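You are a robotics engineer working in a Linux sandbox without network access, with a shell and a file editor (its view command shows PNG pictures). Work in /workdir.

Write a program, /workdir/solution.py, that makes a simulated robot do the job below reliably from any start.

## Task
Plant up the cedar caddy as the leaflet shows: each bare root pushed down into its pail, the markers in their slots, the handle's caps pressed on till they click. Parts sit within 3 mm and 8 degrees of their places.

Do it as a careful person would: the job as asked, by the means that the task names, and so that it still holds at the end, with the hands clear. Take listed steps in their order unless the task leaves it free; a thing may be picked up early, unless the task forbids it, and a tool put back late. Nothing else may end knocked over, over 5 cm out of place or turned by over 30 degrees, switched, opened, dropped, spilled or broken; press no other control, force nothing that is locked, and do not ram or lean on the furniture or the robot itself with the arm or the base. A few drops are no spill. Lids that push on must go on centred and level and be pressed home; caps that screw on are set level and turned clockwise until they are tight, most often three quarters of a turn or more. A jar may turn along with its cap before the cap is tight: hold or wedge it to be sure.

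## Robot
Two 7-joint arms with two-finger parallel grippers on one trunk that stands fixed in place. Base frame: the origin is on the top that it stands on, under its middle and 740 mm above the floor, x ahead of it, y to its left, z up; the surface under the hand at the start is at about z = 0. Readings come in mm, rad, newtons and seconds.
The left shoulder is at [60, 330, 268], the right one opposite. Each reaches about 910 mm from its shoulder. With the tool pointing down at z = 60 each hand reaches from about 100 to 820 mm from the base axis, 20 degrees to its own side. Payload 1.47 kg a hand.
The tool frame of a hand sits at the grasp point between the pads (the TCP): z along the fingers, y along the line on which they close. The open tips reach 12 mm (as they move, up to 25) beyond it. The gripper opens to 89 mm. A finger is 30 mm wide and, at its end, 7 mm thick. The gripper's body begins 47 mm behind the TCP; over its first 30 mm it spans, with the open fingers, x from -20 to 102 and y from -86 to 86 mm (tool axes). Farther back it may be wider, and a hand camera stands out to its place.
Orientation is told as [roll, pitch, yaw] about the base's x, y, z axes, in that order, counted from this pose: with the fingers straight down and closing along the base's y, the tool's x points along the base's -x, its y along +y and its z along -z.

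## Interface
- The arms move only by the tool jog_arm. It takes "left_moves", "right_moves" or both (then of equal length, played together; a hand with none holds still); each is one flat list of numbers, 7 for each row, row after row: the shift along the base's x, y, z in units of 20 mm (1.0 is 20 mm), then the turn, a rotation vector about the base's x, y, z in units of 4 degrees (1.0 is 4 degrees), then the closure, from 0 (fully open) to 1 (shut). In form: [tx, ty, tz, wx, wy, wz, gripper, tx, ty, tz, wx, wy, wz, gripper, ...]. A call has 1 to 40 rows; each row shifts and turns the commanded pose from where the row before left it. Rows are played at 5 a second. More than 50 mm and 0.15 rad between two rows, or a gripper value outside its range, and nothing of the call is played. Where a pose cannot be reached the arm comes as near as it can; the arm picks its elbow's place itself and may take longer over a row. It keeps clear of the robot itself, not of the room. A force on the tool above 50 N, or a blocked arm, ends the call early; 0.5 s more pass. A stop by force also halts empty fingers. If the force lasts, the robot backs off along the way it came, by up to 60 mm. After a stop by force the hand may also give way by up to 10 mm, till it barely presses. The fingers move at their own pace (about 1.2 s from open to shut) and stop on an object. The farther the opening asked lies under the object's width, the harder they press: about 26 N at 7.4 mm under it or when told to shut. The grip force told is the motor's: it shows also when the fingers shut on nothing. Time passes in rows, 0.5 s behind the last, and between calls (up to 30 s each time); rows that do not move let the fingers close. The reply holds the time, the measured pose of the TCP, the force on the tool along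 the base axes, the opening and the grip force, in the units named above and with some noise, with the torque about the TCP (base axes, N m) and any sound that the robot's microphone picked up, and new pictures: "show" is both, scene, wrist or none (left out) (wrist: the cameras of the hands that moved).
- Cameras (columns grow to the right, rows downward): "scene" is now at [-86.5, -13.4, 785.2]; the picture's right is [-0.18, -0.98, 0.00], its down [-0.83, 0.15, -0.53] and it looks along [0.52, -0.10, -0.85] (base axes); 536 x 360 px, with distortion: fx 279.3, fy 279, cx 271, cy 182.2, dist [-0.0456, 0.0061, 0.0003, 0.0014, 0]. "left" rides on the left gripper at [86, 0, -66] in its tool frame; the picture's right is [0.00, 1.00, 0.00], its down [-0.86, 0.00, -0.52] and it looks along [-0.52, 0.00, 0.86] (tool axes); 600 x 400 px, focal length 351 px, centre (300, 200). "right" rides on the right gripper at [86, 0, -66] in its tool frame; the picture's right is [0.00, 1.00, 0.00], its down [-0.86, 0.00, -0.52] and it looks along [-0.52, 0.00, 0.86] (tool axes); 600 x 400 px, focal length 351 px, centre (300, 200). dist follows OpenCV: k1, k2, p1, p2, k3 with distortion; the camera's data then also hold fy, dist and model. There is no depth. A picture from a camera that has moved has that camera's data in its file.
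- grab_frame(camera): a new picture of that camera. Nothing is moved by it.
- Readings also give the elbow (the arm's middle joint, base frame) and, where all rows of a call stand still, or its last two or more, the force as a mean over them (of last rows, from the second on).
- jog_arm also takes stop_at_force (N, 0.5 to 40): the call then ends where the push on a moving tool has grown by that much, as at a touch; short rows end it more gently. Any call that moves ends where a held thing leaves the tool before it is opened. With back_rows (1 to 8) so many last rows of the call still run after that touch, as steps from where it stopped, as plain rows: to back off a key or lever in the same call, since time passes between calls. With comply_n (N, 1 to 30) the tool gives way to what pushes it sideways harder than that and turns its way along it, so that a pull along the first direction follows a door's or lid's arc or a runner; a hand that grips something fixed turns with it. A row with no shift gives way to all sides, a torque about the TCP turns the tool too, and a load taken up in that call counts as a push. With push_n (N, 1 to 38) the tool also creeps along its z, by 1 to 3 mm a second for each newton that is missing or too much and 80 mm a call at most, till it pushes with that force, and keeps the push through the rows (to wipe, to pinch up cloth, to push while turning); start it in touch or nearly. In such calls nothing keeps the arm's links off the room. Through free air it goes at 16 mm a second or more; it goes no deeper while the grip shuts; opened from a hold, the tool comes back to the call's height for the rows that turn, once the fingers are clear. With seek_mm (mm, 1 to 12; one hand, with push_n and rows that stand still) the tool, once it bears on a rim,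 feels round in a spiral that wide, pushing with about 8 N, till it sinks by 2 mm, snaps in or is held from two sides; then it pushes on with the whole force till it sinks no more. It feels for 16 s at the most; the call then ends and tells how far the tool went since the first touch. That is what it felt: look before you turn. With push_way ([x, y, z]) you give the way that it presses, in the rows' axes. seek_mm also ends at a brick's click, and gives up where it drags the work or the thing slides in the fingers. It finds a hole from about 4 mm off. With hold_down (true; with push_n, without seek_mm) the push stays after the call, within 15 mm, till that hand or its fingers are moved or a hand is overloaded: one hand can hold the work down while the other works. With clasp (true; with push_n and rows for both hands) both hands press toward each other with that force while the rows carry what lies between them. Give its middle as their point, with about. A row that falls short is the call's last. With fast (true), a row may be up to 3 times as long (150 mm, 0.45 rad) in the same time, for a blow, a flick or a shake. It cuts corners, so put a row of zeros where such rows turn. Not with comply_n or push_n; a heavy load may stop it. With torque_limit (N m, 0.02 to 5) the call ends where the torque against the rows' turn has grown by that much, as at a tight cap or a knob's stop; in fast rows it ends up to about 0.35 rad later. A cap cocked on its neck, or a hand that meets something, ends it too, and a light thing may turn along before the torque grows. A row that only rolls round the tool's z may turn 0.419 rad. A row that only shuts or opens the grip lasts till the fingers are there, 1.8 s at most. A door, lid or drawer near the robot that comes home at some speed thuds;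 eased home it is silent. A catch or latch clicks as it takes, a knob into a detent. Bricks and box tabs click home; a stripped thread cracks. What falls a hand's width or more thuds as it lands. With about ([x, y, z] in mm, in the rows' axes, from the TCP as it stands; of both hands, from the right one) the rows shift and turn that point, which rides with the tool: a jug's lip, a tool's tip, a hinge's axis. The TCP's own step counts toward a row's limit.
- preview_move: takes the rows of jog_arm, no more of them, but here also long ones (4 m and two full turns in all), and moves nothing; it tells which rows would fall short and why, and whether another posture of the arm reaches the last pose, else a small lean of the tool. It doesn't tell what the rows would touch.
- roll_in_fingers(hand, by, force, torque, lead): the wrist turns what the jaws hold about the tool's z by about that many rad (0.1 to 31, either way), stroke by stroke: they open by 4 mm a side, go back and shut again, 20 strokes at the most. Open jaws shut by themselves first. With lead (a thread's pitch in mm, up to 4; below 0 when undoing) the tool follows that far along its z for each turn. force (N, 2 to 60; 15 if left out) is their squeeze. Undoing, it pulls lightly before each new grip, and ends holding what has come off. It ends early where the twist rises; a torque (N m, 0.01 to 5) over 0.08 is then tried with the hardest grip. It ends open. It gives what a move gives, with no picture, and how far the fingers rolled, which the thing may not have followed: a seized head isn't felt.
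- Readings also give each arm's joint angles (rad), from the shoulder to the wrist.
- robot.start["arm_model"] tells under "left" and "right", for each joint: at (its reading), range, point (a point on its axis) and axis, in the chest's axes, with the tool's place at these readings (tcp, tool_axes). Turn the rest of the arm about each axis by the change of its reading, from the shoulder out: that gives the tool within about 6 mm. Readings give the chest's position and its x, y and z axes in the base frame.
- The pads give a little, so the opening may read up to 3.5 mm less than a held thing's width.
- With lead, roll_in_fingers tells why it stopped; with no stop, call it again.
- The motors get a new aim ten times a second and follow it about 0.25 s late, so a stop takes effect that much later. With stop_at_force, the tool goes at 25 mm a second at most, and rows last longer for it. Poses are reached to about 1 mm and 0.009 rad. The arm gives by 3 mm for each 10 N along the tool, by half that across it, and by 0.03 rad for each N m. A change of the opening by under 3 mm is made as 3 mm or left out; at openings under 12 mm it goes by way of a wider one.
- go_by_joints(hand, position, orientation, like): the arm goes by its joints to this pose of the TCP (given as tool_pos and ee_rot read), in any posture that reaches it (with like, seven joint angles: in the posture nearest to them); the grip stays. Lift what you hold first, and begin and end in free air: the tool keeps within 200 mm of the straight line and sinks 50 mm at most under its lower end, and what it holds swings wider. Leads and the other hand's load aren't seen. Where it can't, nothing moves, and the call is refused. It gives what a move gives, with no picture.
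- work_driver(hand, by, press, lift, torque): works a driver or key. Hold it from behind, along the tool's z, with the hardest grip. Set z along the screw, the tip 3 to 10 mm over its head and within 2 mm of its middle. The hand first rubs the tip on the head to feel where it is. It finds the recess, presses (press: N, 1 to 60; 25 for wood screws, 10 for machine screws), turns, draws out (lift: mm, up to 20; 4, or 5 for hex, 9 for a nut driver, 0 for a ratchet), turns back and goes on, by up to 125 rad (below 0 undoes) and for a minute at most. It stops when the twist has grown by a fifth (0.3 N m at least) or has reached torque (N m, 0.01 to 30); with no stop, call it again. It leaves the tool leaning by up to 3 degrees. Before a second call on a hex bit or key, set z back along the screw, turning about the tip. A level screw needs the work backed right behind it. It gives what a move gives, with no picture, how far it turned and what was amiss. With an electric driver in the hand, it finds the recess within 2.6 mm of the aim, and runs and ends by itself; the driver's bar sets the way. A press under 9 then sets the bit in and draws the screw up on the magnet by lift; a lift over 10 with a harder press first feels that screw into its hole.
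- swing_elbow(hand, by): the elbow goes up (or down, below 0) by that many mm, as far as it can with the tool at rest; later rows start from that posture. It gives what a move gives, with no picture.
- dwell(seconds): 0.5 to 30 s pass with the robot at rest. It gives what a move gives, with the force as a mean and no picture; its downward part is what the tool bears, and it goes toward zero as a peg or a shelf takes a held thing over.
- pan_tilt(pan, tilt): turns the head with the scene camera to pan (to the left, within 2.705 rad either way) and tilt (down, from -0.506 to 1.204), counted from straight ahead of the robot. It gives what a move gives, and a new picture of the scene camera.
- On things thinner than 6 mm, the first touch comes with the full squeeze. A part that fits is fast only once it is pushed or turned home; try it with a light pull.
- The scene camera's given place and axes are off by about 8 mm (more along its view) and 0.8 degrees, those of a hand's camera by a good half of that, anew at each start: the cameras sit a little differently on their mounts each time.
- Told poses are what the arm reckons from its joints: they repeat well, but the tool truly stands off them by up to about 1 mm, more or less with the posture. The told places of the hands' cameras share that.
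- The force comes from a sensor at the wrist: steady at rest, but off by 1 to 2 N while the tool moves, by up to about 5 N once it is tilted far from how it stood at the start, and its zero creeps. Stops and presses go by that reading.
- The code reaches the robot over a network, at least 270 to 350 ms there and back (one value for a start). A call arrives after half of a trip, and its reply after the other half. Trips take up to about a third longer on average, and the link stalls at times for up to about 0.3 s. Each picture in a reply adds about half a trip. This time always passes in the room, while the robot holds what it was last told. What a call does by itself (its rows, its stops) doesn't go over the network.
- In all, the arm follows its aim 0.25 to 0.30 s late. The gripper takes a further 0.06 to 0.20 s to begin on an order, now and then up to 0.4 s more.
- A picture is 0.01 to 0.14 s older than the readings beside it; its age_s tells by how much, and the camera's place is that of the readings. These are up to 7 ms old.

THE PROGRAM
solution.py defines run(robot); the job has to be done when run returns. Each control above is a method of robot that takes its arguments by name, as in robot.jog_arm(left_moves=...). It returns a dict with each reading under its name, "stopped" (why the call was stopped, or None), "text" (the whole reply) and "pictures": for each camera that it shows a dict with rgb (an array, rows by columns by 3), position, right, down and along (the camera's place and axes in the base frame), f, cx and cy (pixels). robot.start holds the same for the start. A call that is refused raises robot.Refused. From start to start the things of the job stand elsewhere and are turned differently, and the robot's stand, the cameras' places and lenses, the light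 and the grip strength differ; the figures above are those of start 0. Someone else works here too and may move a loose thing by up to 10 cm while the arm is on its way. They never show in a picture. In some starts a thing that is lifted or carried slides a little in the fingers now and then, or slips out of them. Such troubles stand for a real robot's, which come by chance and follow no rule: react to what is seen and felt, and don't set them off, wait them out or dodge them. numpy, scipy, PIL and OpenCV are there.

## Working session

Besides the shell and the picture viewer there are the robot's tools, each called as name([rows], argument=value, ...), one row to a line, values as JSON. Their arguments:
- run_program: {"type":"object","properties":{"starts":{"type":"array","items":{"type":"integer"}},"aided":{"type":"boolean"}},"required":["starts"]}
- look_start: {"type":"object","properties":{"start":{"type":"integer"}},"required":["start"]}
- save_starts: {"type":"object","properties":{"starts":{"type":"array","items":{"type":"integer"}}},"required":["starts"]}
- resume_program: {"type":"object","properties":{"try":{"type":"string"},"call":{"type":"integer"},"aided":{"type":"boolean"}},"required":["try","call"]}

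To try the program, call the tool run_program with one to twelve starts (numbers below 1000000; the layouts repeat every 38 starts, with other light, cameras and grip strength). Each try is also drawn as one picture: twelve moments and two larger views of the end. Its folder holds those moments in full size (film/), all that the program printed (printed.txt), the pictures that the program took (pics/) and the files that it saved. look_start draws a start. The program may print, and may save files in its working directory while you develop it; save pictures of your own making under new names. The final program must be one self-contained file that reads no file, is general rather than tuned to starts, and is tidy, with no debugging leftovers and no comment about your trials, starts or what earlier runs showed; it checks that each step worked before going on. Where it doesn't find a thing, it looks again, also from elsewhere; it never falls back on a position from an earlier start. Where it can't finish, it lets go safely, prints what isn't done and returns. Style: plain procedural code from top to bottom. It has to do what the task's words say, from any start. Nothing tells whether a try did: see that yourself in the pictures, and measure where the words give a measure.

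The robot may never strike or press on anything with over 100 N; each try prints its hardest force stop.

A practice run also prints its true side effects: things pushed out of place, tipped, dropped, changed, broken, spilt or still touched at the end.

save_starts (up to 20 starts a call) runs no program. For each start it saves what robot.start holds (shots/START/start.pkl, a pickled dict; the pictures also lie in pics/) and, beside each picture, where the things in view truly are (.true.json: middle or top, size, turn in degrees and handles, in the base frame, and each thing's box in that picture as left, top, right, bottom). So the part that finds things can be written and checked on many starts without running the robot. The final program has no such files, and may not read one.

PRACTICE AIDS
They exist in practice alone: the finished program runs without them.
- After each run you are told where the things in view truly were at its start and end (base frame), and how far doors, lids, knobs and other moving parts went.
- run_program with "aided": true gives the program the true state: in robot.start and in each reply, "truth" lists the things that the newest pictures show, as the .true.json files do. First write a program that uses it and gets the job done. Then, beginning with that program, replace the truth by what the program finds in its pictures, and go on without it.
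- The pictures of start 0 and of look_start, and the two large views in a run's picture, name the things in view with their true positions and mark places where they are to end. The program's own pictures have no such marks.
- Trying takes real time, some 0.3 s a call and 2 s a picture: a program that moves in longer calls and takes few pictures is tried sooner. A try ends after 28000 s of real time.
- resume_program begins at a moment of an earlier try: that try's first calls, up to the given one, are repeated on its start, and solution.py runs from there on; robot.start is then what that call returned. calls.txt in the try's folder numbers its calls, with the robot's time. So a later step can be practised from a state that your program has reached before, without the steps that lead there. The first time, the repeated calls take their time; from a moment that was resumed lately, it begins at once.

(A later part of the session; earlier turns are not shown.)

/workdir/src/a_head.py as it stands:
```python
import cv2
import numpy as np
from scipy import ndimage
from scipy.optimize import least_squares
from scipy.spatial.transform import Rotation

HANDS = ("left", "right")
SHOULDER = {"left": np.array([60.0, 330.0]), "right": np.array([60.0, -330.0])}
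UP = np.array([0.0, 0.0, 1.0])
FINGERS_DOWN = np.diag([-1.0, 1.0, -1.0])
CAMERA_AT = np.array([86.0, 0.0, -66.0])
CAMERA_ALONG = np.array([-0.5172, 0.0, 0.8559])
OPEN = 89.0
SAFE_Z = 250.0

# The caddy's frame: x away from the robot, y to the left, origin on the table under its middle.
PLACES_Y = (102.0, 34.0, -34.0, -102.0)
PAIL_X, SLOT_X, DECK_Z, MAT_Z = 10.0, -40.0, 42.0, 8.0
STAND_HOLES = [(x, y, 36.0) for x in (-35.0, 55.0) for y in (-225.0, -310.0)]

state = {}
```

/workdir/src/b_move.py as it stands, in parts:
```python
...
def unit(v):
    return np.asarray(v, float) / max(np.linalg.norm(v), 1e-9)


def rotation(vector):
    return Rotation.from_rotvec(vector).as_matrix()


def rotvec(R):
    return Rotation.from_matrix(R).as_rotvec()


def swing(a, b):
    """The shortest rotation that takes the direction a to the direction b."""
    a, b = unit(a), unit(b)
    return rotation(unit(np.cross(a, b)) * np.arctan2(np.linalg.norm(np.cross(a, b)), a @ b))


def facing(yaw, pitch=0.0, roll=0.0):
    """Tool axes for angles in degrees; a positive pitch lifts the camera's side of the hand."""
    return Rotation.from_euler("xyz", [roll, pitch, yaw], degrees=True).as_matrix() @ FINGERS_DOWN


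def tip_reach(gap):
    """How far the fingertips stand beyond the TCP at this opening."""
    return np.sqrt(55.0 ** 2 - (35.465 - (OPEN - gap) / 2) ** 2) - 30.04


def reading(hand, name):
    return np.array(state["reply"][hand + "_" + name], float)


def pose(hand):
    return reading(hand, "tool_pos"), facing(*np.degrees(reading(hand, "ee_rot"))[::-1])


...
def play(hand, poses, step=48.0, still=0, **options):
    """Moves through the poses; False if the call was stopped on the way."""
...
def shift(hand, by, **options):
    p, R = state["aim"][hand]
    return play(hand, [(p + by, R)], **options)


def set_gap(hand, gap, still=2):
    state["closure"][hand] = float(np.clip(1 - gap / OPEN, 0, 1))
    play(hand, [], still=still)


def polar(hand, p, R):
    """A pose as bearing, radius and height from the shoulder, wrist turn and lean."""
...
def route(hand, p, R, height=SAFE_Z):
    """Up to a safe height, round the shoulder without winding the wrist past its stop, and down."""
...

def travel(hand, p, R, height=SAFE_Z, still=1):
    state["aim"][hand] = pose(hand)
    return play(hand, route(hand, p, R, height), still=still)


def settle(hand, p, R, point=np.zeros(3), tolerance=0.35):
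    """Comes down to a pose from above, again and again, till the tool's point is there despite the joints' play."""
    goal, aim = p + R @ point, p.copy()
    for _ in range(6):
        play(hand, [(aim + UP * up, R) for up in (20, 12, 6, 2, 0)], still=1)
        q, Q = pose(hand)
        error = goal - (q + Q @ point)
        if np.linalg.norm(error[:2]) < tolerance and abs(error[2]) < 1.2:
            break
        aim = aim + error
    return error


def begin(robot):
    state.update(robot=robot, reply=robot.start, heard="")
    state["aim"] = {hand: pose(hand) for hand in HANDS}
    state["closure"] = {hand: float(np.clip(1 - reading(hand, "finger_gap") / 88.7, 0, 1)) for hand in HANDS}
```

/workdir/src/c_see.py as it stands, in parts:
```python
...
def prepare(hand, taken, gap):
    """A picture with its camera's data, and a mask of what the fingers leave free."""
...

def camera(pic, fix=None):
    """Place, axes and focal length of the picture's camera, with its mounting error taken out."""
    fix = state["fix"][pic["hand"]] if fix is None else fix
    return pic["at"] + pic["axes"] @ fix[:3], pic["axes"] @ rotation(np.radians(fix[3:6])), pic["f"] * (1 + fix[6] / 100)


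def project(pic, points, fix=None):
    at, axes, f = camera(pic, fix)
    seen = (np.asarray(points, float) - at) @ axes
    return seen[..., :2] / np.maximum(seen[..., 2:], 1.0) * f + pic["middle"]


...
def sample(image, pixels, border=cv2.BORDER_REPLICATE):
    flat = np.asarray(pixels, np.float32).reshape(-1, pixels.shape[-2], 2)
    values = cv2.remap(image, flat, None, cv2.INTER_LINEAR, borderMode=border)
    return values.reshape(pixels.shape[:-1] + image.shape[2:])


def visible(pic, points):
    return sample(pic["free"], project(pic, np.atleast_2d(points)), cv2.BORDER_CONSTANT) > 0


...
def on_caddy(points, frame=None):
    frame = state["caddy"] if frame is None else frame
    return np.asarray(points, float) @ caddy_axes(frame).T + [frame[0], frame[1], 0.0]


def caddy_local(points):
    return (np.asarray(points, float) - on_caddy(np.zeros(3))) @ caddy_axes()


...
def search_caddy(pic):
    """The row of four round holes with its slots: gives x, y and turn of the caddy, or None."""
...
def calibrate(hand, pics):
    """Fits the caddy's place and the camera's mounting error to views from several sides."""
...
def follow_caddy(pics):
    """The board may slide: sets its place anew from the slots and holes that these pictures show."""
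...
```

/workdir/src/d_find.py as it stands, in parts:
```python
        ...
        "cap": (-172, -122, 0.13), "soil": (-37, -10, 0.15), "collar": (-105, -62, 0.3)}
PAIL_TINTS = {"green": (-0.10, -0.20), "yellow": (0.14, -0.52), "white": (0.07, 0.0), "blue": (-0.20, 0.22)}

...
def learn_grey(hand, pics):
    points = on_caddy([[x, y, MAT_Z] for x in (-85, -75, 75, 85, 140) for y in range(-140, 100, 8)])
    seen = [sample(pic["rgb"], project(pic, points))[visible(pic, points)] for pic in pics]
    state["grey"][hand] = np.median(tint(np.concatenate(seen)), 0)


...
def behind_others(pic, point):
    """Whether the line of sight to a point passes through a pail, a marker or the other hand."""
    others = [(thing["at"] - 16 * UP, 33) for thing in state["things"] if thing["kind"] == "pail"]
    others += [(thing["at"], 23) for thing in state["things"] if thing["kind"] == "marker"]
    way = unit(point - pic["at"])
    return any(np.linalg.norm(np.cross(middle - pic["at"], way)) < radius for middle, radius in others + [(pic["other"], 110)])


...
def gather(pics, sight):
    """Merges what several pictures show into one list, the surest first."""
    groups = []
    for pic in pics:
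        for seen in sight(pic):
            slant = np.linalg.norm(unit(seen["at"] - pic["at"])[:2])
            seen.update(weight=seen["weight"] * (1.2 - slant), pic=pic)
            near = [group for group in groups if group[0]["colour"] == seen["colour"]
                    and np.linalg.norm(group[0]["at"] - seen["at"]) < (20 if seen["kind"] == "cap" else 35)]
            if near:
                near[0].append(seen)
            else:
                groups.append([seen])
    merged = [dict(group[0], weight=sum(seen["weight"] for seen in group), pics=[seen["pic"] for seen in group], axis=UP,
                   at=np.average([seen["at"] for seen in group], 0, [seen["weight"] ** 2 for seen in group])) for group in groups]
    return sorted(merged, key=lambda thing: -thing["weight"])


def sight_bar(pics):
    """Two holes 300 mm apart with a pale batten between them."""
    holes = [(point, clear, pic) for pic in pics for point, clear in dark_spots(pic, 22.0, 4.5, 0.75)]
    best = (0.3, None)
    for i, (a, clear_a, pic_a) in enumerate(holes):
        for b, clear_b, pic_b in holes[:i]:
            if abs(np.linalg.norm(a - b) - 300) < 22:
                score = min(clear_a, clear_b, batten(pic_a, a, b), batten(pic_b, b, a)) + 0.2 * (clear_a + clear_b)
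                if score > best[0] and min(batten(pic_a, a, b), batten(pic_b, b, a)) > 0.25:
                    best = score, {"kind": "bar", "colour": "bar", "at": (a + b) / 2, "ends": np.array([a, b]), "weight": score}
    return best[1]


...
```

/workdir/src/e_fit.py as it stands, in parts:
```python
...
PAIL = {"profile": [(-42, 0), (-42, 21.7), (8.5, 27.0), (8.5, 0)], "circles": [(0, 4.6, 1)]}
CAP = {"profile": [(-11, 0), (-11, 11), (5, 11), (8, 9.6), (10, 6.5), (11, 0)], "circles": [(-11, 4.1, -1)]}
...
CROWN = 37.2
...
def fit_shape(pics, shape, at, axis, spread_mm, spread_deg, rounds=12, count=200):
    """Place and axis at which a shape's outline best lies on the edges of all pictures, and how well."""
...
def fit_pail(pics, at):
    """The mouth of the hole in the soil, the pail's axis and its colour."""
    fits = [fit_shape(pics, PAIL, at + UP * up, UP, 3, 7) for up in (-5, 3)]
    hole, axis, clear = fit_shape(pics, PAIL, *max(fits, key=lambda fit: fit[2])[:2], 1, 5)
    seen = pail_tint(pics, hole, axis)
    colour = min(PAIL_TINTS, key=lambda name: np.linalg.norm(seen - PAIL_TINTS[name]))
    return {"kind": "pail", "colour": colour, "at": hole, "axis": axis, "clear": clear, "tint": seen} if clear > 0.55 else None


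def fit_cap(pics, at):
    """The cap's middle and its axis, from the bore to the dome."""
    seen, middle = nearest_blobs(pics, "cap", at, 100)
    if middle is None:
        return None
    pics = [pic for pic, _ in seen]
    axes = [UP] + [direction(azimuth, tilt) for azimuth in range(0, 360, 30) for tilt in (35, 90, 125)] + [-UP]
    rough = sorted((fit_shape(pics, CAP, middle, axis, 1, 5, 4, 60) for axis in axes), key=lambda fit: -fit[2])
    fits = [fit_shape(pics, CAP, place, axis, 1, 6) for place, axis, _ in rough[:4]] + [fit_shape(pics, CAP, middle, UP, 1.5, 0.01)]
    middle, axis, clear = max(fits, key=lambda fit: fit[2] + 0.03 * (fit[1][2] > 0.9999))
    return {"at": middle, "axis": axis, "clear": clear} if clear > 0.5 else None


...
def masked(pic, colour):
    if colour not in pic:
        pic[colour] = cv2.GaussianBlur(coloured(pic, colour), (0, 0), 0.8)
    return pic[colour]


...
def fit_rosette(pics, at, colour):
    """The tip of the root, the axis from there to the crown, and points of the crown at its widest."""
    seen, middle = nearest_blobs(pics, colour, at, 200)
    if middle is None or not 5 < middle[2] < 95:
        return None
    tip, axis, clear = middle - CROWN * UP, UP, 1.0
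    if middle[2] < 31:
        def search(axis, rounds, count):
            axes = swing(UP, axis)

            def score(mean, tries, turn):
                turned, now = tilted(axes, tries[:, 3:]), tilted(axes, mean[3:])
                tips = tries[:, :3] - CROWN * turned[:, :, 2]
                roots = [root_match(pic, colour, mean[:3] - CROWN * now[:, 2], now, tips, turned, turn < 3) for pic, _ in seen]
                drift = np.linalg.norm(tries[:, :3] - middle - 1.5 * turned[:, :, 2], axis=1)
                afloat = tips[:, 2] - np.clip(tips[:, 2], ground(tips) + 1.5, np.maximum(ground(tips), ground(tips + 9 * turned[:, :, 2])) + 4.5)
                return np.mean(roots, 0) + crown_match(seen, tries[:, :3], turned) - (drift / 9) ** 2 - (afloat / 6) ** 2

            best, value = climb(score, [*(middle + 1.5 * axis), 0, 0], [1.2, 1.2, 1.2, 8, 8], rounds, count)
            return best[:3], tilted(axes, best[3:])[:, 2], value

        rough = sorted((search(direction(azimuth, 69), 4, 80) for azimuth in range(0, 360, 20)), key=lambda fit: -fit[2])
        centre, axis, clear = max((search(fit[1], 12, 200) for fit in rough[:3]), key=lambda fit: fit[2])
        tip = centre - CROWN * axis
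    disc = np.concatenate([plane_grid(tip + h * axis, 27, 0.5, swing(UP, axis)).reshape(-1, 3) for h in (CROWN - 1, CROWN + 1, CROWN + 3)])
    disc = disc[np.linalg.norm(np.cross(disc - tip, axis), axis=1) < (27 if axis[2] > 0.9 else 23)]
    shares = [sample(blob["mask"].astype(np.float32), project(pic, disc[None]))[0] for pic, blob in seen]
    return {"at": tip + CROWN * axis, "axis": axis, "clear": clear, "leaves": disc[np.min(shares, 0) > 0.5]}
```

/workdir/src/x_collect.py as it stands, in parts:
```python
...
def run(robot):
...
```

```bash
cd /workdir; python - <<'E'
s=open('src/e_fit.py').read()
s=s.replace(', "clear": clear, "tint": seen}',', "clear": clear}')
s=s.replace('return {"at": middle, "axis": axis, "clear": clear} if clear > 0.5 else None','return {"kind": "cap", "colour": "cap", "at": middle, "axis": axis, "clear": clear} if clear > 0.55 else None')
s=s.replace('''    return {"at": tip + CROWN * axis, "axis": axis, "clear": clear, "leaves": disc[np.min(shares, 0) > 0.5]}''','''    leaves = disc[np.min(shares, 0) > 0.5]
    if clear < 0.85 or len(leaves) < 500:
        return None
    return {"kind": "rosette", "colour": colour, "at": tip + CROWN * axis, "axis": axis, "clear": clear, "leaves": leaves}''')
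open('src/e_fit.py','w').write(s)
s=open('src/d_find.py').read()
s=s.replace('{"green": (-0.10, -0.20), "yellow": (0.14, -0.52), "white": (0.07, 0.0), "blue": (-0.20, 0.22)}','{"green": (-0.12, -0.26), "yellow": (0.19, -0.68), "white": (0.05, 0.0), "blue": (-0.25, 0.28)}')
s=s.replace('(20 if seen["kind"] == "cap" else 35)','(20 if seen["kind"] == "cap" else 42)')
open('src/d_find.py','w').write(s)
s=open('src/b_move.py').read()
s=s.replace('''    state.update(robot=robot, reply=robot.start, heard="")
''','''    state.update(robot=robot, reply=robot.start, heard="", things=[], placed=[], grey={})
    state["fix"] = {hand: np.zeros(7) for hand in HANDS}
''')
s=s.replace('''def travel(hand, p, R, height=SAFE_Z, still=1):
    state["aim"][hand] = pose(hand)
    return play(hand, route(hand, p, R, height), still=still)
''','''def travel(hand, p, R, height=SAFE_Z, still=1):
    """True if the hand got there."""
    state["aim"][hand] = pose(hand)
    played = play(hand, route(hand, p, R, height), still=still)
    q, Q = pose(hand)
    if np.linalg.norm(q - p) > 4 or np.linalg.norm(rotvec(Q @ R.T)) > 0.04:
        state["aim"][hand] = q, Q
        return False
    return played


def reachable(hand, poses):
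    """Asks the robot whether it could go to the first of these poses and on through the others."""
    way = route(hand, *poses[0])
    way = way[:-2:max(1, len(way) // 12)] + way[-2:] + poses[1:]
    p0, R0 = state["aim"][hand]
    rows = []
    for p, R in way:
        rows += [*((p - p0) / 20), *(np.degrees(rotvec(R @ R0.T)) / 4), state["closure"][hand]]
        p0, R0 = p, R
    try:
        reply = state["robot"].preview_move(**{hand + "_moves": [float(v) for v in rows]})
    except state["robot"].Refused:
        return False
    return hand + " hand would fall short" not in reply


def park(hand):
    side = 1 if hand == "left" else -1
    p, R = np.array([230.0, 600.0 * side, 330.0]), facing(180 + 58 * side)
    if np.linalg.norm(pose(hand)[0] - p) > 10:
        travel(hand, p, R)


def other(hand):
    return HANDS[1 - HANDS.index(hand)]


def force(hand):
    return reading(hand, "ft_force")


def lower(hand, p, R, limit):
    """A slow straight move that ends at a touch; True if nothing was touched."""
    return play(hand, [(p, R)], step=8, still=1, stop_at_force=limit)
''')
open('src/b_move.py','w').write(s)
s=open('src/c_see.py').read()
s=s.replace('''def camera(pic, fix=None):''','''def take_picture(hand):
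    pic = prepare(hand, state["robot"].grab_frame(camera=hand)["pictures"][hand], reading(hand, "finger_gap"))
    p, R = pose(other(hand))
    return dict(pic, other=p - 60 * R[:, 2])


def view_from(hand, place, yaw, pitch):
    """A picture with the hand's camera at this place, or as near to it as the arm gets."""
    R = facing(yaw, pitch)
    travel(hand, np.asarray(place, float) - R @ CAMERA_AT, R, height=200, still=2)
    return take_picture(hand)


def camera(pic, fix=None):''')
open('src/c_see.py','w').write(s)
E
cat > src/f_plan.py <<'E'


# ---------------------------------------------------------------- keeping the hand clear

# Fixed things in the caddy's frame: middle x, y, half length, half width, rounding, top.
BOARD = (0, 0, 165, 400, 0, MAT_Z - 4)
STAND = (10, -267.5, 85, 82.5, 0, 36)
FIXTURES = ([BOARD, STAND, (0, 0, 50, 158, 0, DECK_Z - 3), (110, 238.5, 12, 133.5, 0, 22)]
            + [column for side in (-1, 1) for column in (
                (0, 152 * side, 50, 6, 0, 48), (10, 150 * side, 14, 8, 0, 132), (10, 150 * side, 0, 0, 5, 159),
                (46, 154 * side, 13, 13, 0, 16), (-46, 154 * side, 13, 13, 0, 16), (-115, 90 * side, 20, 5, 0, 16))])


def box(x, y, z, step):
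    """Points on the faces of a box, given by its three spans."""
    ticks = [np.linspace(a, b, 2 + int(abs(b - a) / step)) for a, b in (x, y, z)]
    points = np.stack(np.meshgrid(*ticks, indexing="ij"), -1).reshape(-1, 3)
    return points[np.any([np.isin(points[:, i], span) for i, span in enumerate((x, y, z))], 0)]


def hand_points(gap):
    """Points on the outside of the hand, in the tool's axes."""
    tip, half = tip_reach(gap), gap / 2
    knuckle = np.linspace([0, half + 13, tip - 41], [0, 52.4 + 0.38 * gap, -31 - 0.35 * gap], 7)
    finger = np.concatenate([box((-16, 16), (half, half + 7), (tip - 42, tip), 8), box((-9, 9), (half + 7, half + 13), (tip - 42, tip - 8), 9)]
                            + [knuckle + (x, 0, -up) for x in (-14, 0, 14) for up in (0, 14)])
    bracket = np.linspace([76, 0, -80], [36, 0, -108], 6)
    return np.concatenate([finger, finger * (1, -1, 1), box((-22, 22), (-52, 52), (-60, -45), 11), box((-30, 30), (-52, 52), (-80, -62), 11),
                           box((-38, 38), (-52, 52), (-180, -85), 14), box((-57, -34), (-16, 16), (-117, -81), 8),
                           box((76, 108), (-14, 14), (-96, -60), 9), bracket + (0, 12, 0), bracket - (0, 12, 0)])


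def columns_of(thing):
    """A loose or placed part as upright columns: middle x, y, half length, half width, rounding, top, turn."""
    at, axis = thing["at"], thing["axis"]
    if thing["kind"] == "bar":
        way = thing["ends"][1] - thing["ends"][0]
        return [(*at[:2], 162, 11, 0, thing["ends"][:, 2].max(), np.arctan2(way[1], way[0]))]
    if thing["kind"] == "marker":
        return [(*at[:2], 2, 20, 0, at[2] + 14, state["caddy"][2])]
    rough = 0 if "clear" in thing else 4
    if thing["kind"] == "pail":
        return [(*(at + h * axis)[:2], 0, 0, radius + rough, (at + h * axis)[2] + radius * np.linalg.norm(axis[:2]), 0)
                for h, radius in ((8.5, 27.5), (-40, 22))]
    if thing["kind"] == "rosette":
        return [(*at[:2], 0, 0, 22 + rough, at[2] + 10 + 12 * np.linalg.norm(axis[:2]) + 2 * rough, 0), (*(at - 28 * axis)[:2], 0, 0, 10, 18, 0)]
    return [(*at[:2], 0, 0, 12 + rough, at[2] + 12 + rough, 0)]


def obstacles(near, without=None):
    """The columns round a place, but for the part that stands at another place."""
    columns = [(*on_caddy((x, y, 0))[:2], *rest, state["caddy"][2]) for x, y, *rest in FIXTURES]
    columns += [(*shoulder, 0, 0, radius, top, 0) for shoulder in SHOULDER.values() for radius, top in ((63, 15), (48, 400))]
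    for thing in state["things"] + state["placed"]:
        if without is None or thing["kind"] != without["kind"] or np.linalg.norm(thing["at"] - without["at"]) > 20:
            columns += columns_of(thing)
    columns = np.array(columns, np.float32)
    return columns[distances(np.float32([[near[0], near[1], 0]]), columns)[0] < 190]


def distances(points, columns):
    x, y, half_x, half_y, rounding, top, turn = columns.T
    dx, dy = points[:, :1] - x, points[:, 1:2] - y
    u, v = np.abs(dx * np.cos(turn) + dy * np.sin(turn)) - half_x, np.abs(dy * np.cos(turn) - dx * np.sin(turn)) - half_y
    aside, above = np.hypot(np.maximum(u, 0), np.maximum(v, 0)) + np.minimum(np.maximum(u, v), 0) - rounding, points[:, 2:] - top
    return np.hypot(np.maximum(aside, 0), np.maximum(above, 0)) + np.minimum(np.maximum(aside, above), 0)


def clearance(points, columns):
    """The least distance to the columns, the table and the leaflet; the surfaces that parts rest on count as 4 mm lower."""
    points = points[points[:, 2] < 200].astype(np.float32)
    if not len(points):
        return 30.0
    x, y, z = caddy_local(points).T
    leaflet = np.maximum(0.81 * (z - 6) - 0.58 * (x - 175), np.abs(y) - 212)
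    return float(min(distances(points, columns).min(), z.min() + 4, leaflet.min()))


def tool_poses(hand, grip, at, axis, columns, turns=range(0, 360, 10), way=None):
    """The poses at which a grip has its part at this place and axis, with their costs, the best first.

    A grip gives the part's point and axis in the tool's axes, and the openings before and after closing.
    """
    base = swing(FINGERS_DOWN @ grip["axis"], axis) @ FINGERS_DOWN
    lean, upward = np.cross(axis, base[:, 2]), np.cross(axis, -UP)
    if min(np.linalg.norm(lean), np.linalg.norm(upward)) > 0.02:
        base = rotation(np.arctan2(np.cross(lean, upward) @ axis, lean @ upward) * axis) @ base
    points = np.concatenate([hand_points(grip["open"]), hand_points(grip["shut"])[:120], hand_points(grip["shut"])[:120] * (1, -1, 1)])
    options = []
    for turn in turns:
        R = rotation(np.radians(turn) * axis) @ base
        p = at - R @ grip["point"]
        wrist, slant = np.degrees(polar(hand, p, R)[3]), np.degrees(np.arccos(-R[2, 2]))
        if 12 < wrist < 348 and slant < 56:
            back = -R[:, 2] if way is None else way
            room = clearance(p + points @ R.T, columns)
            if room > 1.5:
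                room = min(room, *(clearance(p + far * back + points @ R.T, columns) for far in (20, 45)))
            reach = np.linalg.norm((p - 150 * R[:, 2])[:2] - SHOULDER[hand])
            cost = 40 / max(min(room, 14), 0.1) + slant / 20 + (abs(wrist - 180) / 130) ** 2 + max(240 - reach, reach - 720, 0) / 15
            if room > 1.5:
                options.append({"p": p, "R": R, "room": room, "cost": cost + grip.get("cost", 0), "grip": grip, "back": back})
    return sorted(options, key=lambda option: option["cost"])


def first_reachable(hand, options, tries=12):
    """The cheapest of the options that the arm can go to; those like a failed one are passed over."""
    failed = []
    for option in sorted(options, key=lambda option: option["cost"]):
        if len(failed) < tries and all(np.linalg.norm(rotvec(option["R"] @ R.T)) > 0.3 for R in failed):
            if reachable(hand, [(option["p"] + 60 * option["back"], option["R"]), (option["p"], option["R"])]):
                return option
            failed.append(option["R"])
    return None


def leaning_grip(lean, depth, shut, wide, beyond=0.0, **more):
    """A grip whose pads meet the part at this depth behind the tips, with its point that far beyond on its axis."""
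    axis = rotation([0, np.radians(lean), 0]) @ -UP
    return {"axis": axis, "point": (tip_reach(shut) - depth) * UP - beyond * axis, "shut": shut, "open": wide, "lean": lean, **more}
E
cat > src/g_look.py <<'E'


# ---------------------------------------------------------------- looking round

class GiveUp(Exception):
    pass


def survey_places(hand, again):
    """Camera places (x, y, z, yaw, pitch) from which a hand sees its half of the table."""
    side = 1 if hand == "left" else -1
    x, y, _ = state["caddy"]
    if again:
        return [(x + 150, y + 400 * side, 360, 180 + 20 * side, 20), (x + 170, y + 150 * side, 380, 180, 28),
                (x - 20, y + 440 * side, 360, 180, 20), (330, 480 * side, 380, 180 + 25 * side, 0), (310, 200 * side, 370, 180 - 30 * side, 5),
                (280, -30 * side, 370, 180, 5)]
    return [(x + 90, y + 370 * side, 400, 180, 25), (x + 120, y + 170 * side, 400, 180, 25),
            (400, 420 * side, 390, 180, 0), (330, 90 * side, 390, 180 - 25 * side, 10)]


def note_things(pics):
    """Lists the loose parts that the pictures show; of each kind only as many as are still wanted, the surest."""
    def wanted(kind, count):
        return count - sum(thing["kind"] == kind for thing in state["placed"])

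    state["things"] = [thing for thing in state["things"] if thing["kind"] == "marker"]
    sightings = {kind: lambda pic, sight=sight: [seen for seen in sight(pic) if not ruled_out(seen)]
                 for kind, sight in SIGHT.items()}
    state["things"] += gather(pics, sightings["pail"])[:wanted("pail", 4)]
    rosettes = gather(pics, sightings["rosette"])
    for colour in ROSETTES:
        if not any(thing["colour"] == colour and thing["kind"] == "rosette" for thing in state["placed"]):
            state["things"] += [thing for thing in rosettes if thing["colour"] == colour][:1]
    state["things"] += gather(pics, sightings["cap"])[:wanted("cap", 2)]
    bar = sight_bar(pics) if wanted("bar", 1) else None
    state["things"] += [bar] if bar else []


def ruled_out(seen):
    return any(seen["kind"] == kind and np.linalg.norm(seen["at"][:2] - at[:2]) < 20 for kind, at in state["not_there"])


def survey(again=False):
    pics = []
    for hand in sorted(HANDS, key=lambda hand: abs(pose(hand)[0][1])):
        park(other(hand))
        pics += [view_from(hand, place, yaw, pitch) for *place, yaw, pitch in survey_places(hand, again)]
    state["views"] = pics + (state["views"] if again else [])
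    note_things(state["views"])


def find_caddy():
    """Finds the caddy, fits both hand cameras' mountings on it, and lists the parts round it."""
    park("left")
    for place in ((400, -60, 480), (430, -220, 470), (430, 120, 470), (520, -60, 480)):
        state["caddy"] = search_caddy(view_from("right", place, 200, 25))
        if state["caddy"] is not None:
            break
    else:
        raise GiveUp("the caddy was not found")
    state["views"] = []
    for hand in ("right", "left"):
        park(other(hand))
        pics, middle = [], on_caddy((0, 0, DECK_Z))
        bearing = np.degrees(polar(hand, middle, FINGERS_DOWN)[0])
        for wrist, pitch, height, along, across in ((180, 22, 360, 0.15, 0), (270, 22, 270, 0.15, 0), (320, 10, 290, 0.35, 0.1),
                                                    (90, 22, 270, 0.15, 0), (40, 10, 290, 0.35, -0.1)):
            place = middle + height * (UP + facing(bearing + wrist)[:, :2] @ (along, across))
            pics.append(view_from(hand, place, bearing + wrist, pitch))
        pics += [view_from(hand, middle + (40, aside, 270), 180, 22) for aside in (110, -110)]
        if not calibrate(hand, pics):
            raise GiveUp("the caddy's holes and slots could not be measured")
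        learn_grey(hand, pics)
        state["views"] += pics[:1] + pics[-2:] + [view_from(hand, place, yaw, pitch) for *place, yaw, pitch in survey_places(hand, False)]


def close_view(hand, target, further, aside):
    """A picture of a place from the far side, from where the hand stays off the robot's own body."""
    y = target[1] + 290 * aside
    least = max([x + np.sqrt(max(radius ** 2 - (y - middle) ** 2, 0)) for x, middle, radius in ((60, 330, 225), (60, -330, 225), (0, 0, 185))])
    x = max(target[0] + 15, least + 80) + further
    return view_from(hand, (x, y, 305), 180, np.clip(26 - np.degrees(np.arctan2(x - target[0], 290)), -8, 18))


def look_closely(hand, thing):
    """Measures a loose part from three sides; follows it if it has been moved. None if it is not there."""
    at, kind = thing["at"], thing["kind"]
    for _ in range(3):
        pics = [close_view(hand, at, further, aside) for further, aside in ((0, 0.4), (100, 0), (0, -0.4))]
        seen = [found for found in gather(pics, SIGHT[kind]) if np.linalg.norm(found["at"] - at) < 130 and found["weight"] > 0.4
                and (kind == "pail" or found["colour"] == thing["colour"]) and not is_another(found, thing)]
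        for found in sorted(seen, key=lambda found: np.linalg.norm(found["at"] - at))[:3]:
            fit = FIT[kind](pics, found)
            if fit:
                break
        else:
            return None
        thing.update(fit)
        if np.linalg.norm(fit["at"][:2] - at[:2]) < 45:
            add_neighbours(pics, thing)
            return thing
        at = fit["at"]
    return None


def is_another(seen, thing):
    return any(known is not thing and known["kind"] == seen["kind"] and np.linalg.norm(known["at"][:2] - seen["at"][:2]) < 20
               for known in state["things"])


def add_neighbours(pics, thing):
    """Measures the listed parts that stand near this one, so that the hand can pass them closely."""
    for near in state["things"]:
        if near is not thing and near["kind"] in FIT and np.linalg.norm(near["at"] - thing["at"]) < 110:
            fit = FIT[near["kind"]](pics, near)
            if fit and np.linalg.norm(fit["at"][:2] - near["at"][:2]) < 20:
                near.update(fit)


def next_thing(kind, colour=None):
    """A loose part of this kind from the list; where there is none, the table is looked over again."""
    for again in (False, True, None):
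        for thing in state["things"]:
            if thing["kind"] == kind and colour in (None, thing["colour"]):
                return thing
        if again is not None:
            survey(again)
    raise GiveUp(f"a {colour + ' ' if colour else ''}{kind} was not found")


def forget(thing, for_good=False):
    state["things"] = [known for known in state["things"] if known is not thing]
    if for_good:
        state["not_there"].append((thing["kind"], thing["at"]))


def still_there(hand, thing):
    """A last look before the fingers go down."""
    pic = take_picture(hand)
    if thing["kind"] == "rosette":
        return sample(masked(pic, thing["colour"]), project(pic, thing["leaves"][::7]))[visible(pic, thing["leaves"][::7])].mean() > 0.7
    place, _, clear = fit_shape([pic], {"pail": PAIL, "cap": CAP}[thing["kind"]], thing["at"], thing["axis"], 1, 0.5, 6, 80)
    return clear > 0.4 and np.linalg.norm(np.cross(place - thing["at"], unit(place - pic["at"]))) < 3.5


def reach_for(hand, option, thing, limit=6):
    """Brings the open fingers round a part; False if it has been moved or something is in the way."""
    p, R, back = option["p"], option["R"], option["back"]
    set_gap(hand, option["grip"]["open"], still=0)
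    if not travel(hand, p + 62 * back, R) or not play(hand, [(p + 50 * back, R), (p + 45 * back, R)], still=2):
        return False
    error = p + 45 * back - pose(hand)[0]
    if still_there(hand, thing) and lower(hand, p + error, R, limit):
        return True
    play(hand, [(p + 62 * back, R)])
    return False


def in_tool(pic, hand):
    """The picture with its camera placed in a hand's tool axes, for measuring what that hand holds."""
    p, R = pose(hand)
    return dict(pic, at=(pic["at"] - p) @ R, axes=R.T @ pic["axes"])


def holding(hand, least):
    return reading(hand, "finger_gap") > least and reading(hand, "finger_force") > 1.0


SIGHT = {"pail": sight_pails, "rosette": sight_rosettes, "cap": sight_caps}
FIT = {"pail": lambda pics, seen: fit_pail(pics, seen["at"]), "cap": lambda pics, seen: fit_cap(pics, seen["at"]),
       "rosette": lambda pics, seen: fit_rosette(pics, seen["at"], seen["colour"])}
E
cat > src/h_pails.py <<'E'


# ---------------------------------------------------------------- step 1: the pails

def pail_place(colour):
    return on_caddy((PAIL_X, PLACES_Y[PAILS.index(colour)], SOIL_Z))


def plan_pail(hand, pail):
    """A grip by the rim that leaves the hand room both where the pail stands and at its hole."""
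    seat, options = pail_place(pail["colour"]), []
    for lean in (0, 12, -12, 22, -22):
        grip = leaning_grip(lean, 12, 54, 68, beyond=8.5)
        places = tool_poses(hand, grip, seat, UP, obstacles(seat, pail), way=UP)
        for pick in tool_poses(hand, grip, pail["at"], pail["axis"], obstacles(pail["at"], pail)) if places else []:
            options.append(dict(pick, cost=pick["cost"] + places[0]["cost"]))
    return first_reachable(hand, options)


def measure_pail(hand, grip):
    """Where the held pail is in the tool's axes; the pads fix it sideways."""
    play(hand, [], still=2)
    pic = in_tool(take_picture(hand), hand)
    point, axis, clear = fit_shape([pic], PAIL, grip["point"], grip["axis"], 2.5, 6)
    return dict(grip, point=point * (1, 0, 1), axis=unit(axis * (1, 0, 1))) if clear > 0.45 else grip


def lower_pail(hand, grip, colour):
    """Lets the held pail down into its hole; False if it would not go in."""
    for _ in range(3):
        seat = pail_place(colour)
        grip = measure_pail(hand, grip)
        place = first_reachable(hand, tool_poses(hand, grip, seat, UP, obstacles(seat), way=UP))
        if not place or not travel(hand, place["p"] + 60 * UP, place["R"]) or not holding(hand, 40):
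            return False
        p, R = place["p"], place["R"]
        error = settle(hand, p + 38 * UP, R, grip["point"], 0.7)
        lower(hand, state["aim"][hand][0] + error - 37 * UP, R, 4)
        DEBUG(hand, "pail down", pose(hand)[0] - p, place["room"], grip["point"], grip["axis"])
        if pose(hand)[0][2] - p[2] < 9:
            return True
        play(hand, [(p + 60 * UP, R)])
    return False


def look_at_seat(hand, colour):
    """The pail as it stands in its hole, or None."""
    seat = pail_place(colour)
    pics = [view_from(hand, seat + (30, aside, 240), 180, 20) for aside in (-70, 70)]
    follow_caddy(pics)
    return fit_pail(pics, pail_place(colour))


def seat_pails():
    hand = "left"
    for _ in range(12):
        if sum(thing["kind"] == "pail" for thing in state["placed"]) == 4:
            return
        pail = next_thing("pail")
        park(other(hand))
        if not look_closely(hand, pail):
            forget(pail, True)
            continue
        pick = plan_pail(hand, pail)
        if not pick:
            raise GiveUp(f"there is no room to take the {pail['colour']} pail")
        DEBUG(hand, "pail", pail["colour"], pail["at"], pick["room"], pick["grip"]["lean"])
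        if not reach_for(hand, pick, pail):
            DEBUG(hand, "not reached")
            continue
        set_gap(hand, 48)
        shift(hand, 70 * UP, step=20)
        if holding(hand, 40):
            forget(pail)
            if not lower_pail(hand, pick["grip"], pail["colour"]) and holding(hand, 40):
                raise GiveUp(f"the {pail['colour']} pail does not go into its hole")
        set_gap(hand, 68)
        shift(hand, 50 * UP, step=20)
        seated = look_at_seat(hand, pail["colour"])
        DEBUG(hand, "seated", seated and (seated["at"] - pail_place(pail["colour"]), seated["axis"], seated["colour"]))
        if seated and np.linalg.norm(seated["at"] - pail_place(pail["colour"])) < 4.5 and seated["axis"][2] > 0.99:
            state["placed"].append(dict(seated, at=pail_place(pail["colour"]), axis=UP))
        elif seated:
            state["things"].insert(0, seated)
    raise GiveUp("the pails could not all be seated")
E
python - <<'E'
s=open('/workdir/src/a_head.py').read()
s=s.replace("PAIL_X, SLOT_X, DECK_Z, MAT_Z = 10.0, -40.0, 42.0, 8.0","PAIL_X, SLOT_X, DECK_Z, MAT_Z, SOIL_Z = 10.0, -40.0, 42.0, 8.0, 57.5")
s=s.replace("\nstate = {}",'''
# What the leaflet shows in these four places, from left to right.
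PAILS = MARKERS = ("green", "yellow", "white", "blue")
ROSETTES = ("pale", "blue", "red", "pink")

state = {}''')
open('/workdir/src/a_head.py','w').write(s)
s=open('/workdir/src/b_move.py').read()
s=s.replace("things=[], placed=[], grey={})","things=[], placed=[], not_there=[], grey={})")
open('/workdir/src/b_move.py','w').write(s)
s=open('/workdir/src/d_find.py').read()
s=s.replace('''others = [(thing["at"] - 16 * UP, 33) for thing in state["things"] if thing["kind"] == "pail"]
    others += [(thing["at"], 23) for thing in state["things"] if thing["kind"] == "marker"]''','''known = state["things"] + state["placed"]
    others = [(thing["at"] - 16 * UP, 33) for thing in known if thing["kind"] == "pail"]
    others += [(thing["at"], 23) for thing in known if thing["kind"] in ("marker", "rosette") and thing["at"][2] > 56]''')
s=s.replace('''{"kind": "bar", "colour": "bar", "at": (a + b) / 2,''','''{"kind": "bar", "colour": "bar", "at": (a + b) / 2, "axis": UP,''')
open('/workdir/src/d_find.py','w').write(s)
E
cat > src/x_dev.py <<'E'

import pickle,time as _time,base64,zlib
np.set_printoptions(precision=1,suppress=True,linewidth=190)
VERBOSE=open('debug.txt','w')
def V(*a): return np.array(a,float)
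def fmt(a):
    if isinstance(a,(float,np.floating)): return f'{a:.2f}'
    if isinstance(a,np.ndarray): return np.array2string(a,precision=2 if np.abs(a).max()<=1.001 else 1).replace('  ',' ')
    if isinstance(a,(tuple,list)): return '('+' '.join(map(fmt,a))+')'
    return str(a)
def DEBUG(h,*a):
    r=state['reply']
    print(f"#{CALLS[0]} t{r['time']:.0f}",h[0],*map(fmt,a),'| F',fmt(force(h)),'gap',r[h+'_finger_gap'],r[h+'_finger_force'],r.get('heard',''),(r['stopped'] or '')[:50],file=VERBOSE,flush=True)
CALLS=[0]; PICS=[]
class Counted:
    def __init__(s,r): s.r=r; s.start=r.start; s.Refused=r.Refused
    def __getattr__(s,n):
        def f(**k):
            CALLS[0]+=1; r=getattr(s.r,n)(**k)
            if n=='jog_arm' and r['stopped'] and 'stop_at_force' not in k and 'push_n' not in k: print(f'#{CALLS[0]} STOP',r['stopped'][:90],file=VERBOSE,flush=True)
            if 'thud' in str(r.get('heard','')): print(f'#{CALLS[0]} THUD',file=VERBOSE,flush=True)
            if n=='grab_frame' and 'truth' in r: state['truth']=r['truth']
            return r
        return f
_take=take_picture
def take_picture(hand):
    pic=_take(hand); PICS.append(dict(pic,rgb=pic['rgb'].astype('u1'),call=CALLS[0],poses={h:pose(h) for h in HANDS},truth=state.get('truth'))); return pic
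def tell(name):
    T=state.get('truth') or []; T=T['things'] if isinstance(T,dict) else T
    return [(t['name'],t['centre'],t['tilt']) for t in T if name in t['name']]
def strip(t): return {k:v for k,v in t.items() if k not in('pic','pics')}
def checkpoint(name):
    s={k:state[k] for k in('caddy','fix','grey','not_there')}; s.update({k:[strip(t) for t in state[k]] for k in('things','placed')})
    pickle.dump(s,open(f'cp_{name}.pkl','wb')); print(f'#{CALLS[0]} checkpoint',name,file=VERBOSE,flush=True)
def dev_run(robot,stages,restore=None,first=0):
    t0=_time.time(); begin(Counted(robot)); CALLS[0]=first; done=[]
    if restore: state.update(pickle.loads(zlib.decompress(base64.b64decode(restore))),views=[])
    try:
        for st in stages:
            st(); checkpoint(st.__name__); done.append(st.__name__)
    except GiveUp as e: print('GIVEUP',e); print('GIVEUP',e,file=VERBOSE)
    finally:
        VERBOSE.flush()
        for p in PICS: p['rgb']=cv2.imencode('.png',p['rgb'])[1]; p['free']=cv2.imencode('.png',p['free'])[1]
        pickle.dump(dict(pics=PICS,fix=state['fix'],grey=state['grey'],caddy=state.get('caddy')),open('pics.pkl','wb'))
    print('done',done[-1:],CALLS[0],'calls',len(PICS),'pics',round(_time.time()-t0),'s')
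E
mv src/x_collect.py collect_old.py
cat > build.py <<'E'
"""build.py stage[,stage...] [run checkpoint]  -> dev solution.py"""
import glob,sys,base64,zlib,re
src=''.join(open(f).read() for f in sorted(glob.glob('/workdir/src/[a-v]_*.py')))+open('/workdir/src/x_dev.py').read()
if len(sys.argv)>4: src+=open(sys.argv[4]).read()
restore=None; first=0
if len(sys.argv)>2 and sys.argv[2]!='-':
    restore=base64.b64encode(zlib.compress(open(f'/workdir/runs/{sys.argv[2]}/cp_{sys.argv[3]}.pkl','rb').read())).decode()
    first=int(re.search(r'#(\d+) checkpoint '+sys.argv[3],open(f'/workdir/runs/{sys.argv[2]}/debug.txt').read())[1]); print('resume at call',first)
src+=f'\ndef run(robot):\n    dev_run(robot,[{sys.argv[1]}],{restore!r},{first})\n'
compile(src,'solution','exec'); open('/workdir/solution.py','w').write(src)
E
cat >> src/g_look.py <<'E'


def look_round():
    find_caddy()
    state["things"] = [{"kind": "marker", "colour": None, "at": on_caddy((110, y, 58)), "axis": UP} for y in (135, 205, 275, 345)]
    note_things(state["views"])
    DEBUG("left", state["caddy"], [(t["kind"][:3], t["colour"], t["at"][:2].round(), t.get("weight", 0)) for t in state["things"][4:]])
E
python build.py look_round,seat_pails; python -m pyflakes solution.py 2>/dev/null | head
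```

```text
(no output)
```

run_program(starts=[2,8,3], aided=true)

```text
start 2: the program ran to its end; ended at 694 s after 340 calls; force stops 0; side effects: none; picture: runs/020_start2/film.png
truly, at the start (base frame, mm): small green pail middle [319.0, 321.0, 31.0], turned -121.0 degrees; green marker middle [475.0, 185.0, 40.0], turned -90.0 degrees; small yellow pail middle [300.0, 130.0, 33.0], turned -90.0 degrees; yellow marker middle [475.0, 45.0, 40.0], turned -90.0 degrees; small white pail middle [390.0, 130.0, 33.0], turned -90.0 degrees; white marker middle [475.0, 255.0, 40.0], turned -90.0 degrees; small blue pail middle [417.0, 264.0, 33.0], turned 3.0 degrees; blue marker middle [475.0, 115.0, 40.0], turned -90.0 degrees; handle bar middle [250.0, -90.0, 25.0], turned -90.0 degrees; bare-root pale rosette middle [486.0, -379.0, 31.0], turned 44.0 degrees; bare-root blue rosette middle [331.0, -398.0, 38.0], turned -90.0 degrees; bare-root red rosette middle [346.0, -489.0, 13.0], turned 139.0 degrees; bare-root pink rosette middle [481.0, -459.0, 31.0], turned 7.0 degrees; wooden cap middle [178.0, -46.0, 12.0], turned 110.0 degrees; wooden cap middle [158.0, -139.0, 11.0], turned -10.0 degrees; cedar caddy middle [365.0, -90.0, 84.0], turned -90.0 degrees
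truly, at the end (base frame, mm): small green pail middle [375.0, 12.0, 41.0], turned -143.0 degrees; green marker middle [475.0, 185.0, 40.0], turned -90.0 degrees; small yellow pail middle [374.0, -56.0, 41.0], turned -71.0 degrees; yellow marker middle [475.0, 45.0, 40.0], turned -90.0 degrees; small white pail middle [368.0, 154.0, 32.0], turned -140.0 degrees; white marker middle [475.0, 255.0, 40.0], turned -90.0 degrees; small blue pail middle [375.0, -193.0, 41.0], turned -58.0 degrees; blue marker middle [475.0, 115.0, 40.0], turned -90.0 degrees; handle bar middle [250.0, -90.0, 25.0], turned -90.0 degrees; bare-root pale rosette middle [486.0, -379.0, 31.0], turned 44.0 degrees; bare-root blue rosette middle [331.0, -398.0, 38.0], turned -90.0 degrees; bare-root red rosette middle [346.0, -489.0, 13.0], turned 139.0 degrees; bare-root pink rosette middle [481.0, -459.0, 31.0], turned 7.0 degrees; wooden cap middle [178.0, -46.0, 12.0], turned 110.0 degrees; wooden cap middle [158.0, -139.0, 11.0], turned -10.0 degrees; yellow t-shirt middle [232.0, -798.0, 2.0], its own corners (two of the hem, then the upper outer ends) [[-27.0, -980.0, 2.0], [-27.0, -616.0, 3.0], [359.0, -523.0, 3.0], [359.0, -1072.0, 3.0]], the middle of its top edge [456.0, -798.0, 2.0], 100% lying open
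solution.py:816: RuntimeWarning: invalid value encountered in arccos
  wrist, slant = np.degrees(polar(hand, p, R)[3]), np.degrees(np.arccos(-R[2, 2]))
GIVEUP the pails could not all be seated
done ['look_round'] 340 calls 139 pics 707 s

start 8: the program ran to its end; ended at 451 s after 220 calls; force stops 0; side effects: none; picture: runs/020_start8/film.png
truly, at the start (base frame, mm): small green pail middle [529.0, 73.0, 33.0], turned 15.0 degrees; green marker middle [475.0, 85.0, 40.0], turned -90.0 degrees; small yellow pail middle [300.0, 30.0, 33.0], turned -90.0 degrees; yellow marker middle [475.0, -55.0, 40.0], turned -90.0 degrees; small white pail middle [390.0, 30.0, 33.0], turned -90.0 degrees; white marker middle [475.0, 155.0, 40.0], turned -90.0 degrees; small blue pail middle [343.0, 225.0, 30.0], turned -142.0 degrees; blue marker middle [475.0, 15.0, 40.0], turned -90.0 degrees; handle bar middle [178.0, -43.0, 7.0], turned -86.0 degrees; bare-root pale rosette middle [418.0, -414.0, 38.0], turned -90.0 degrees; bare-root blue rosette middle [486.0, -461.0, 31.0], turned 159.0 degrees; bare-root red rosette middle [469.0, -557.0, 17.0], turned -42.0 degrees; wooden cap middle [92.0, -245.0, 11.0], turned -76.0 degrees; wooden cap middle [275.0, -240.0, 19.0], turned -149.0 degrees; caddy leaflet middle [636.0, -190.0, 134.0], turned -90.0 degrees; cedar caddy middle [365.0, -190.0, 84.0], turned -90.0 degrees
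truly, at the end (base frame, mm): small green pail middle [529.0, 73.0, 33.0], turned 15.0 degrees; green marker middle [475.0, 85.0, 40.0], turned -90.0 degrees; small yellow pail middle [375.0, -156.0, 41.0], turned -80.0 degrees; yellow marker middle [475.0, -55.0, 40.0], turned -90.0 degrees; small white pail middle [375.0, -223.0, 41.0], turned 160.0 degrees; white marker middle [475.0, 155.0, 40.0], turned -90.0 degrees; small blue pail middle [376.0, -292.0, 41.0], turned 94.0 degrees; blue marker middle [475.0, 15.0, 40.0], turned -90.0 degrees; handle bar middle [178.0, -43.0, 7.0], turned -86.0 degrees; bare-root pale rosette middle [418.0, -414.0, 38.0], turned -90.0 degrees; bare-root blue rosette middle [486.0, -461.0, 31.0], turned 159.0 degrees; bare-root red rosette middle [469.0, -557.0, 17.0], turned -42.0 degrees; bare-root pink rosette middle [319.0, -583.0, 31.0], turned -135.0 degrees; wooden cap middle [92.0, -245.0, 11.0], turned -76.0 degrees; wooden cap middle [275.0, -240.0, 19.0], turned -149.0 degrees; yellow t-shirt middle [232.0, -898.0, 2.0], its own corners (two of the hem, then the upper outer ends) [[-27.0, -1080.0, 2.0], [-27.0, -716.0, 3.0], [359.0, -623.0, 3.0], [359.0, -1172.0, 3.0]], the middle of its top edge [456.0, -898.0, 2.0], 100% lying open
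solution.py:816: RuntimeWarning: invalid value encountered in arccos
  wrist, slant = np.degrees(polar(hand, p, R)[3]), np.degrees(np.arccos(-R[2, 2]))
GIVEUP the pails could not all be seated
done ['look_round'] 220 calls 82 pics 477 s

start 3: the program ran to its end; ended at 661 s after 322 calls; force stops 0; side effects: none; picture: runs/020_start3/film.png
truly, at the start (base frame, mm): small green pail middle [302.0, 321.0, 31.0], turned -170.0 degrees; green marker middle [475.0, 185.0, 40.0], turned -90.0 degrees; small yellow pail middle [323.0, 119.0, 33.0], turned 17.0 degrees; yellow marker middle [475.0, 45.0, 40.0], turned -90.0 degrees; small white pail middle [429.0, 112.0, 33.0], turned -95.0 degrees; white marker middle [475.0, 255.0, 40.0], turned -90.0 degrees; small blue pail middle [543.0, 188.0, 30.0], turned -144.0 degrees; blue marker middle [475.0, 115.0, 40.0], turned -90.0 degrees; handle bar middle [174.0, -243.0, 7.0], turned -89.0 degrees; bare-root pale rosette middle [496.0, -132.0, 31.0], turned -89.0 degrees; bare-root blue rosette middle [331.0, -398.0, 38.0], turned -90.0 degrees; bare-root red rosette middle [433.0, -473.0, 17.0], turned -70.0 degrees; bare-root pink rosette middle [324.0, -501.0, 23.0], turned -154.0 degrees; wooden cap middle [244.0, 18.0, 19.0], turned -10.0 degrees; wooden cap middle [219.0, -189.0, 19.0], turned 54.0 degrees; cedar caddy middle [365.0, -90.0, 84.0], turned -90.0 degrees
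truly, at the end (base frame, mm): small green pail middle [375.0, 11.0, 41.0], turned -161.0 degrees; green marker middle [475.0, 185.0, 40.0], turned -90.0 degrees; small yellow pail middle [374.0, -56.0, 41.0], turned 47.0 degrees; yellow marker middle [475.0, 45.0, 40.0], turned -90.0 degrees; small white pail middle [375.0, -124.0, 41.0], turned -174.0 degrees; white marker middle [475.0, 255.0, 40.0], turned -90.0 degrees; small blue pail middle [375.0, -192.0, 41.0], turned 155.0 degrees; blue marker middle [475.0, 115.0, 40.0], turned -90.0 degrees; handle bar middle [174.0, -243.0, 7.0], turned -89.0 degrees; bare-root pale rosette middle [496.0, -132.0, 31.0], turned -89.0 degrees; bare-root blue rosette middle [331.0, -398.0, 38.0], turned -90.0 degrees; bare-root red rosette middle [433.0, -473.0, 17.0], turned -70.0 degrees; bare-root pink rosette middle [324.0, -501.0, 23.0], turned -154.0 degrees; wooden cap middle [244.0, 18.0, 19.0], turned -10.0 degrees; wooden cap middle [219.0, -189.0, 19.0], turned 54.0 degrees; yellow t-shirt middle [232.0, -798.0, 2.0], its own corners (two of the hem, then the upper outer ends) [[-27.0, -980.0, 2.0], [-27.0, -616.0, 3.0], [359.0, -523.0, 3.0], [359.0, -1072.0, 3.0]], the middle of its top edge [456.0, -798.0, 2.0], 100% lying open
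solution.py:816: RuntimeWarning: invalid value encountered in arccos
  wrist, slant = np.degrees(polar(hand, p, R)[3]), np.degrees(np.arccos(-R[2, 2]))
GIVEUP the pails could not all be seated
done ['look_round'] 322 calls 131 pics 688 s
```

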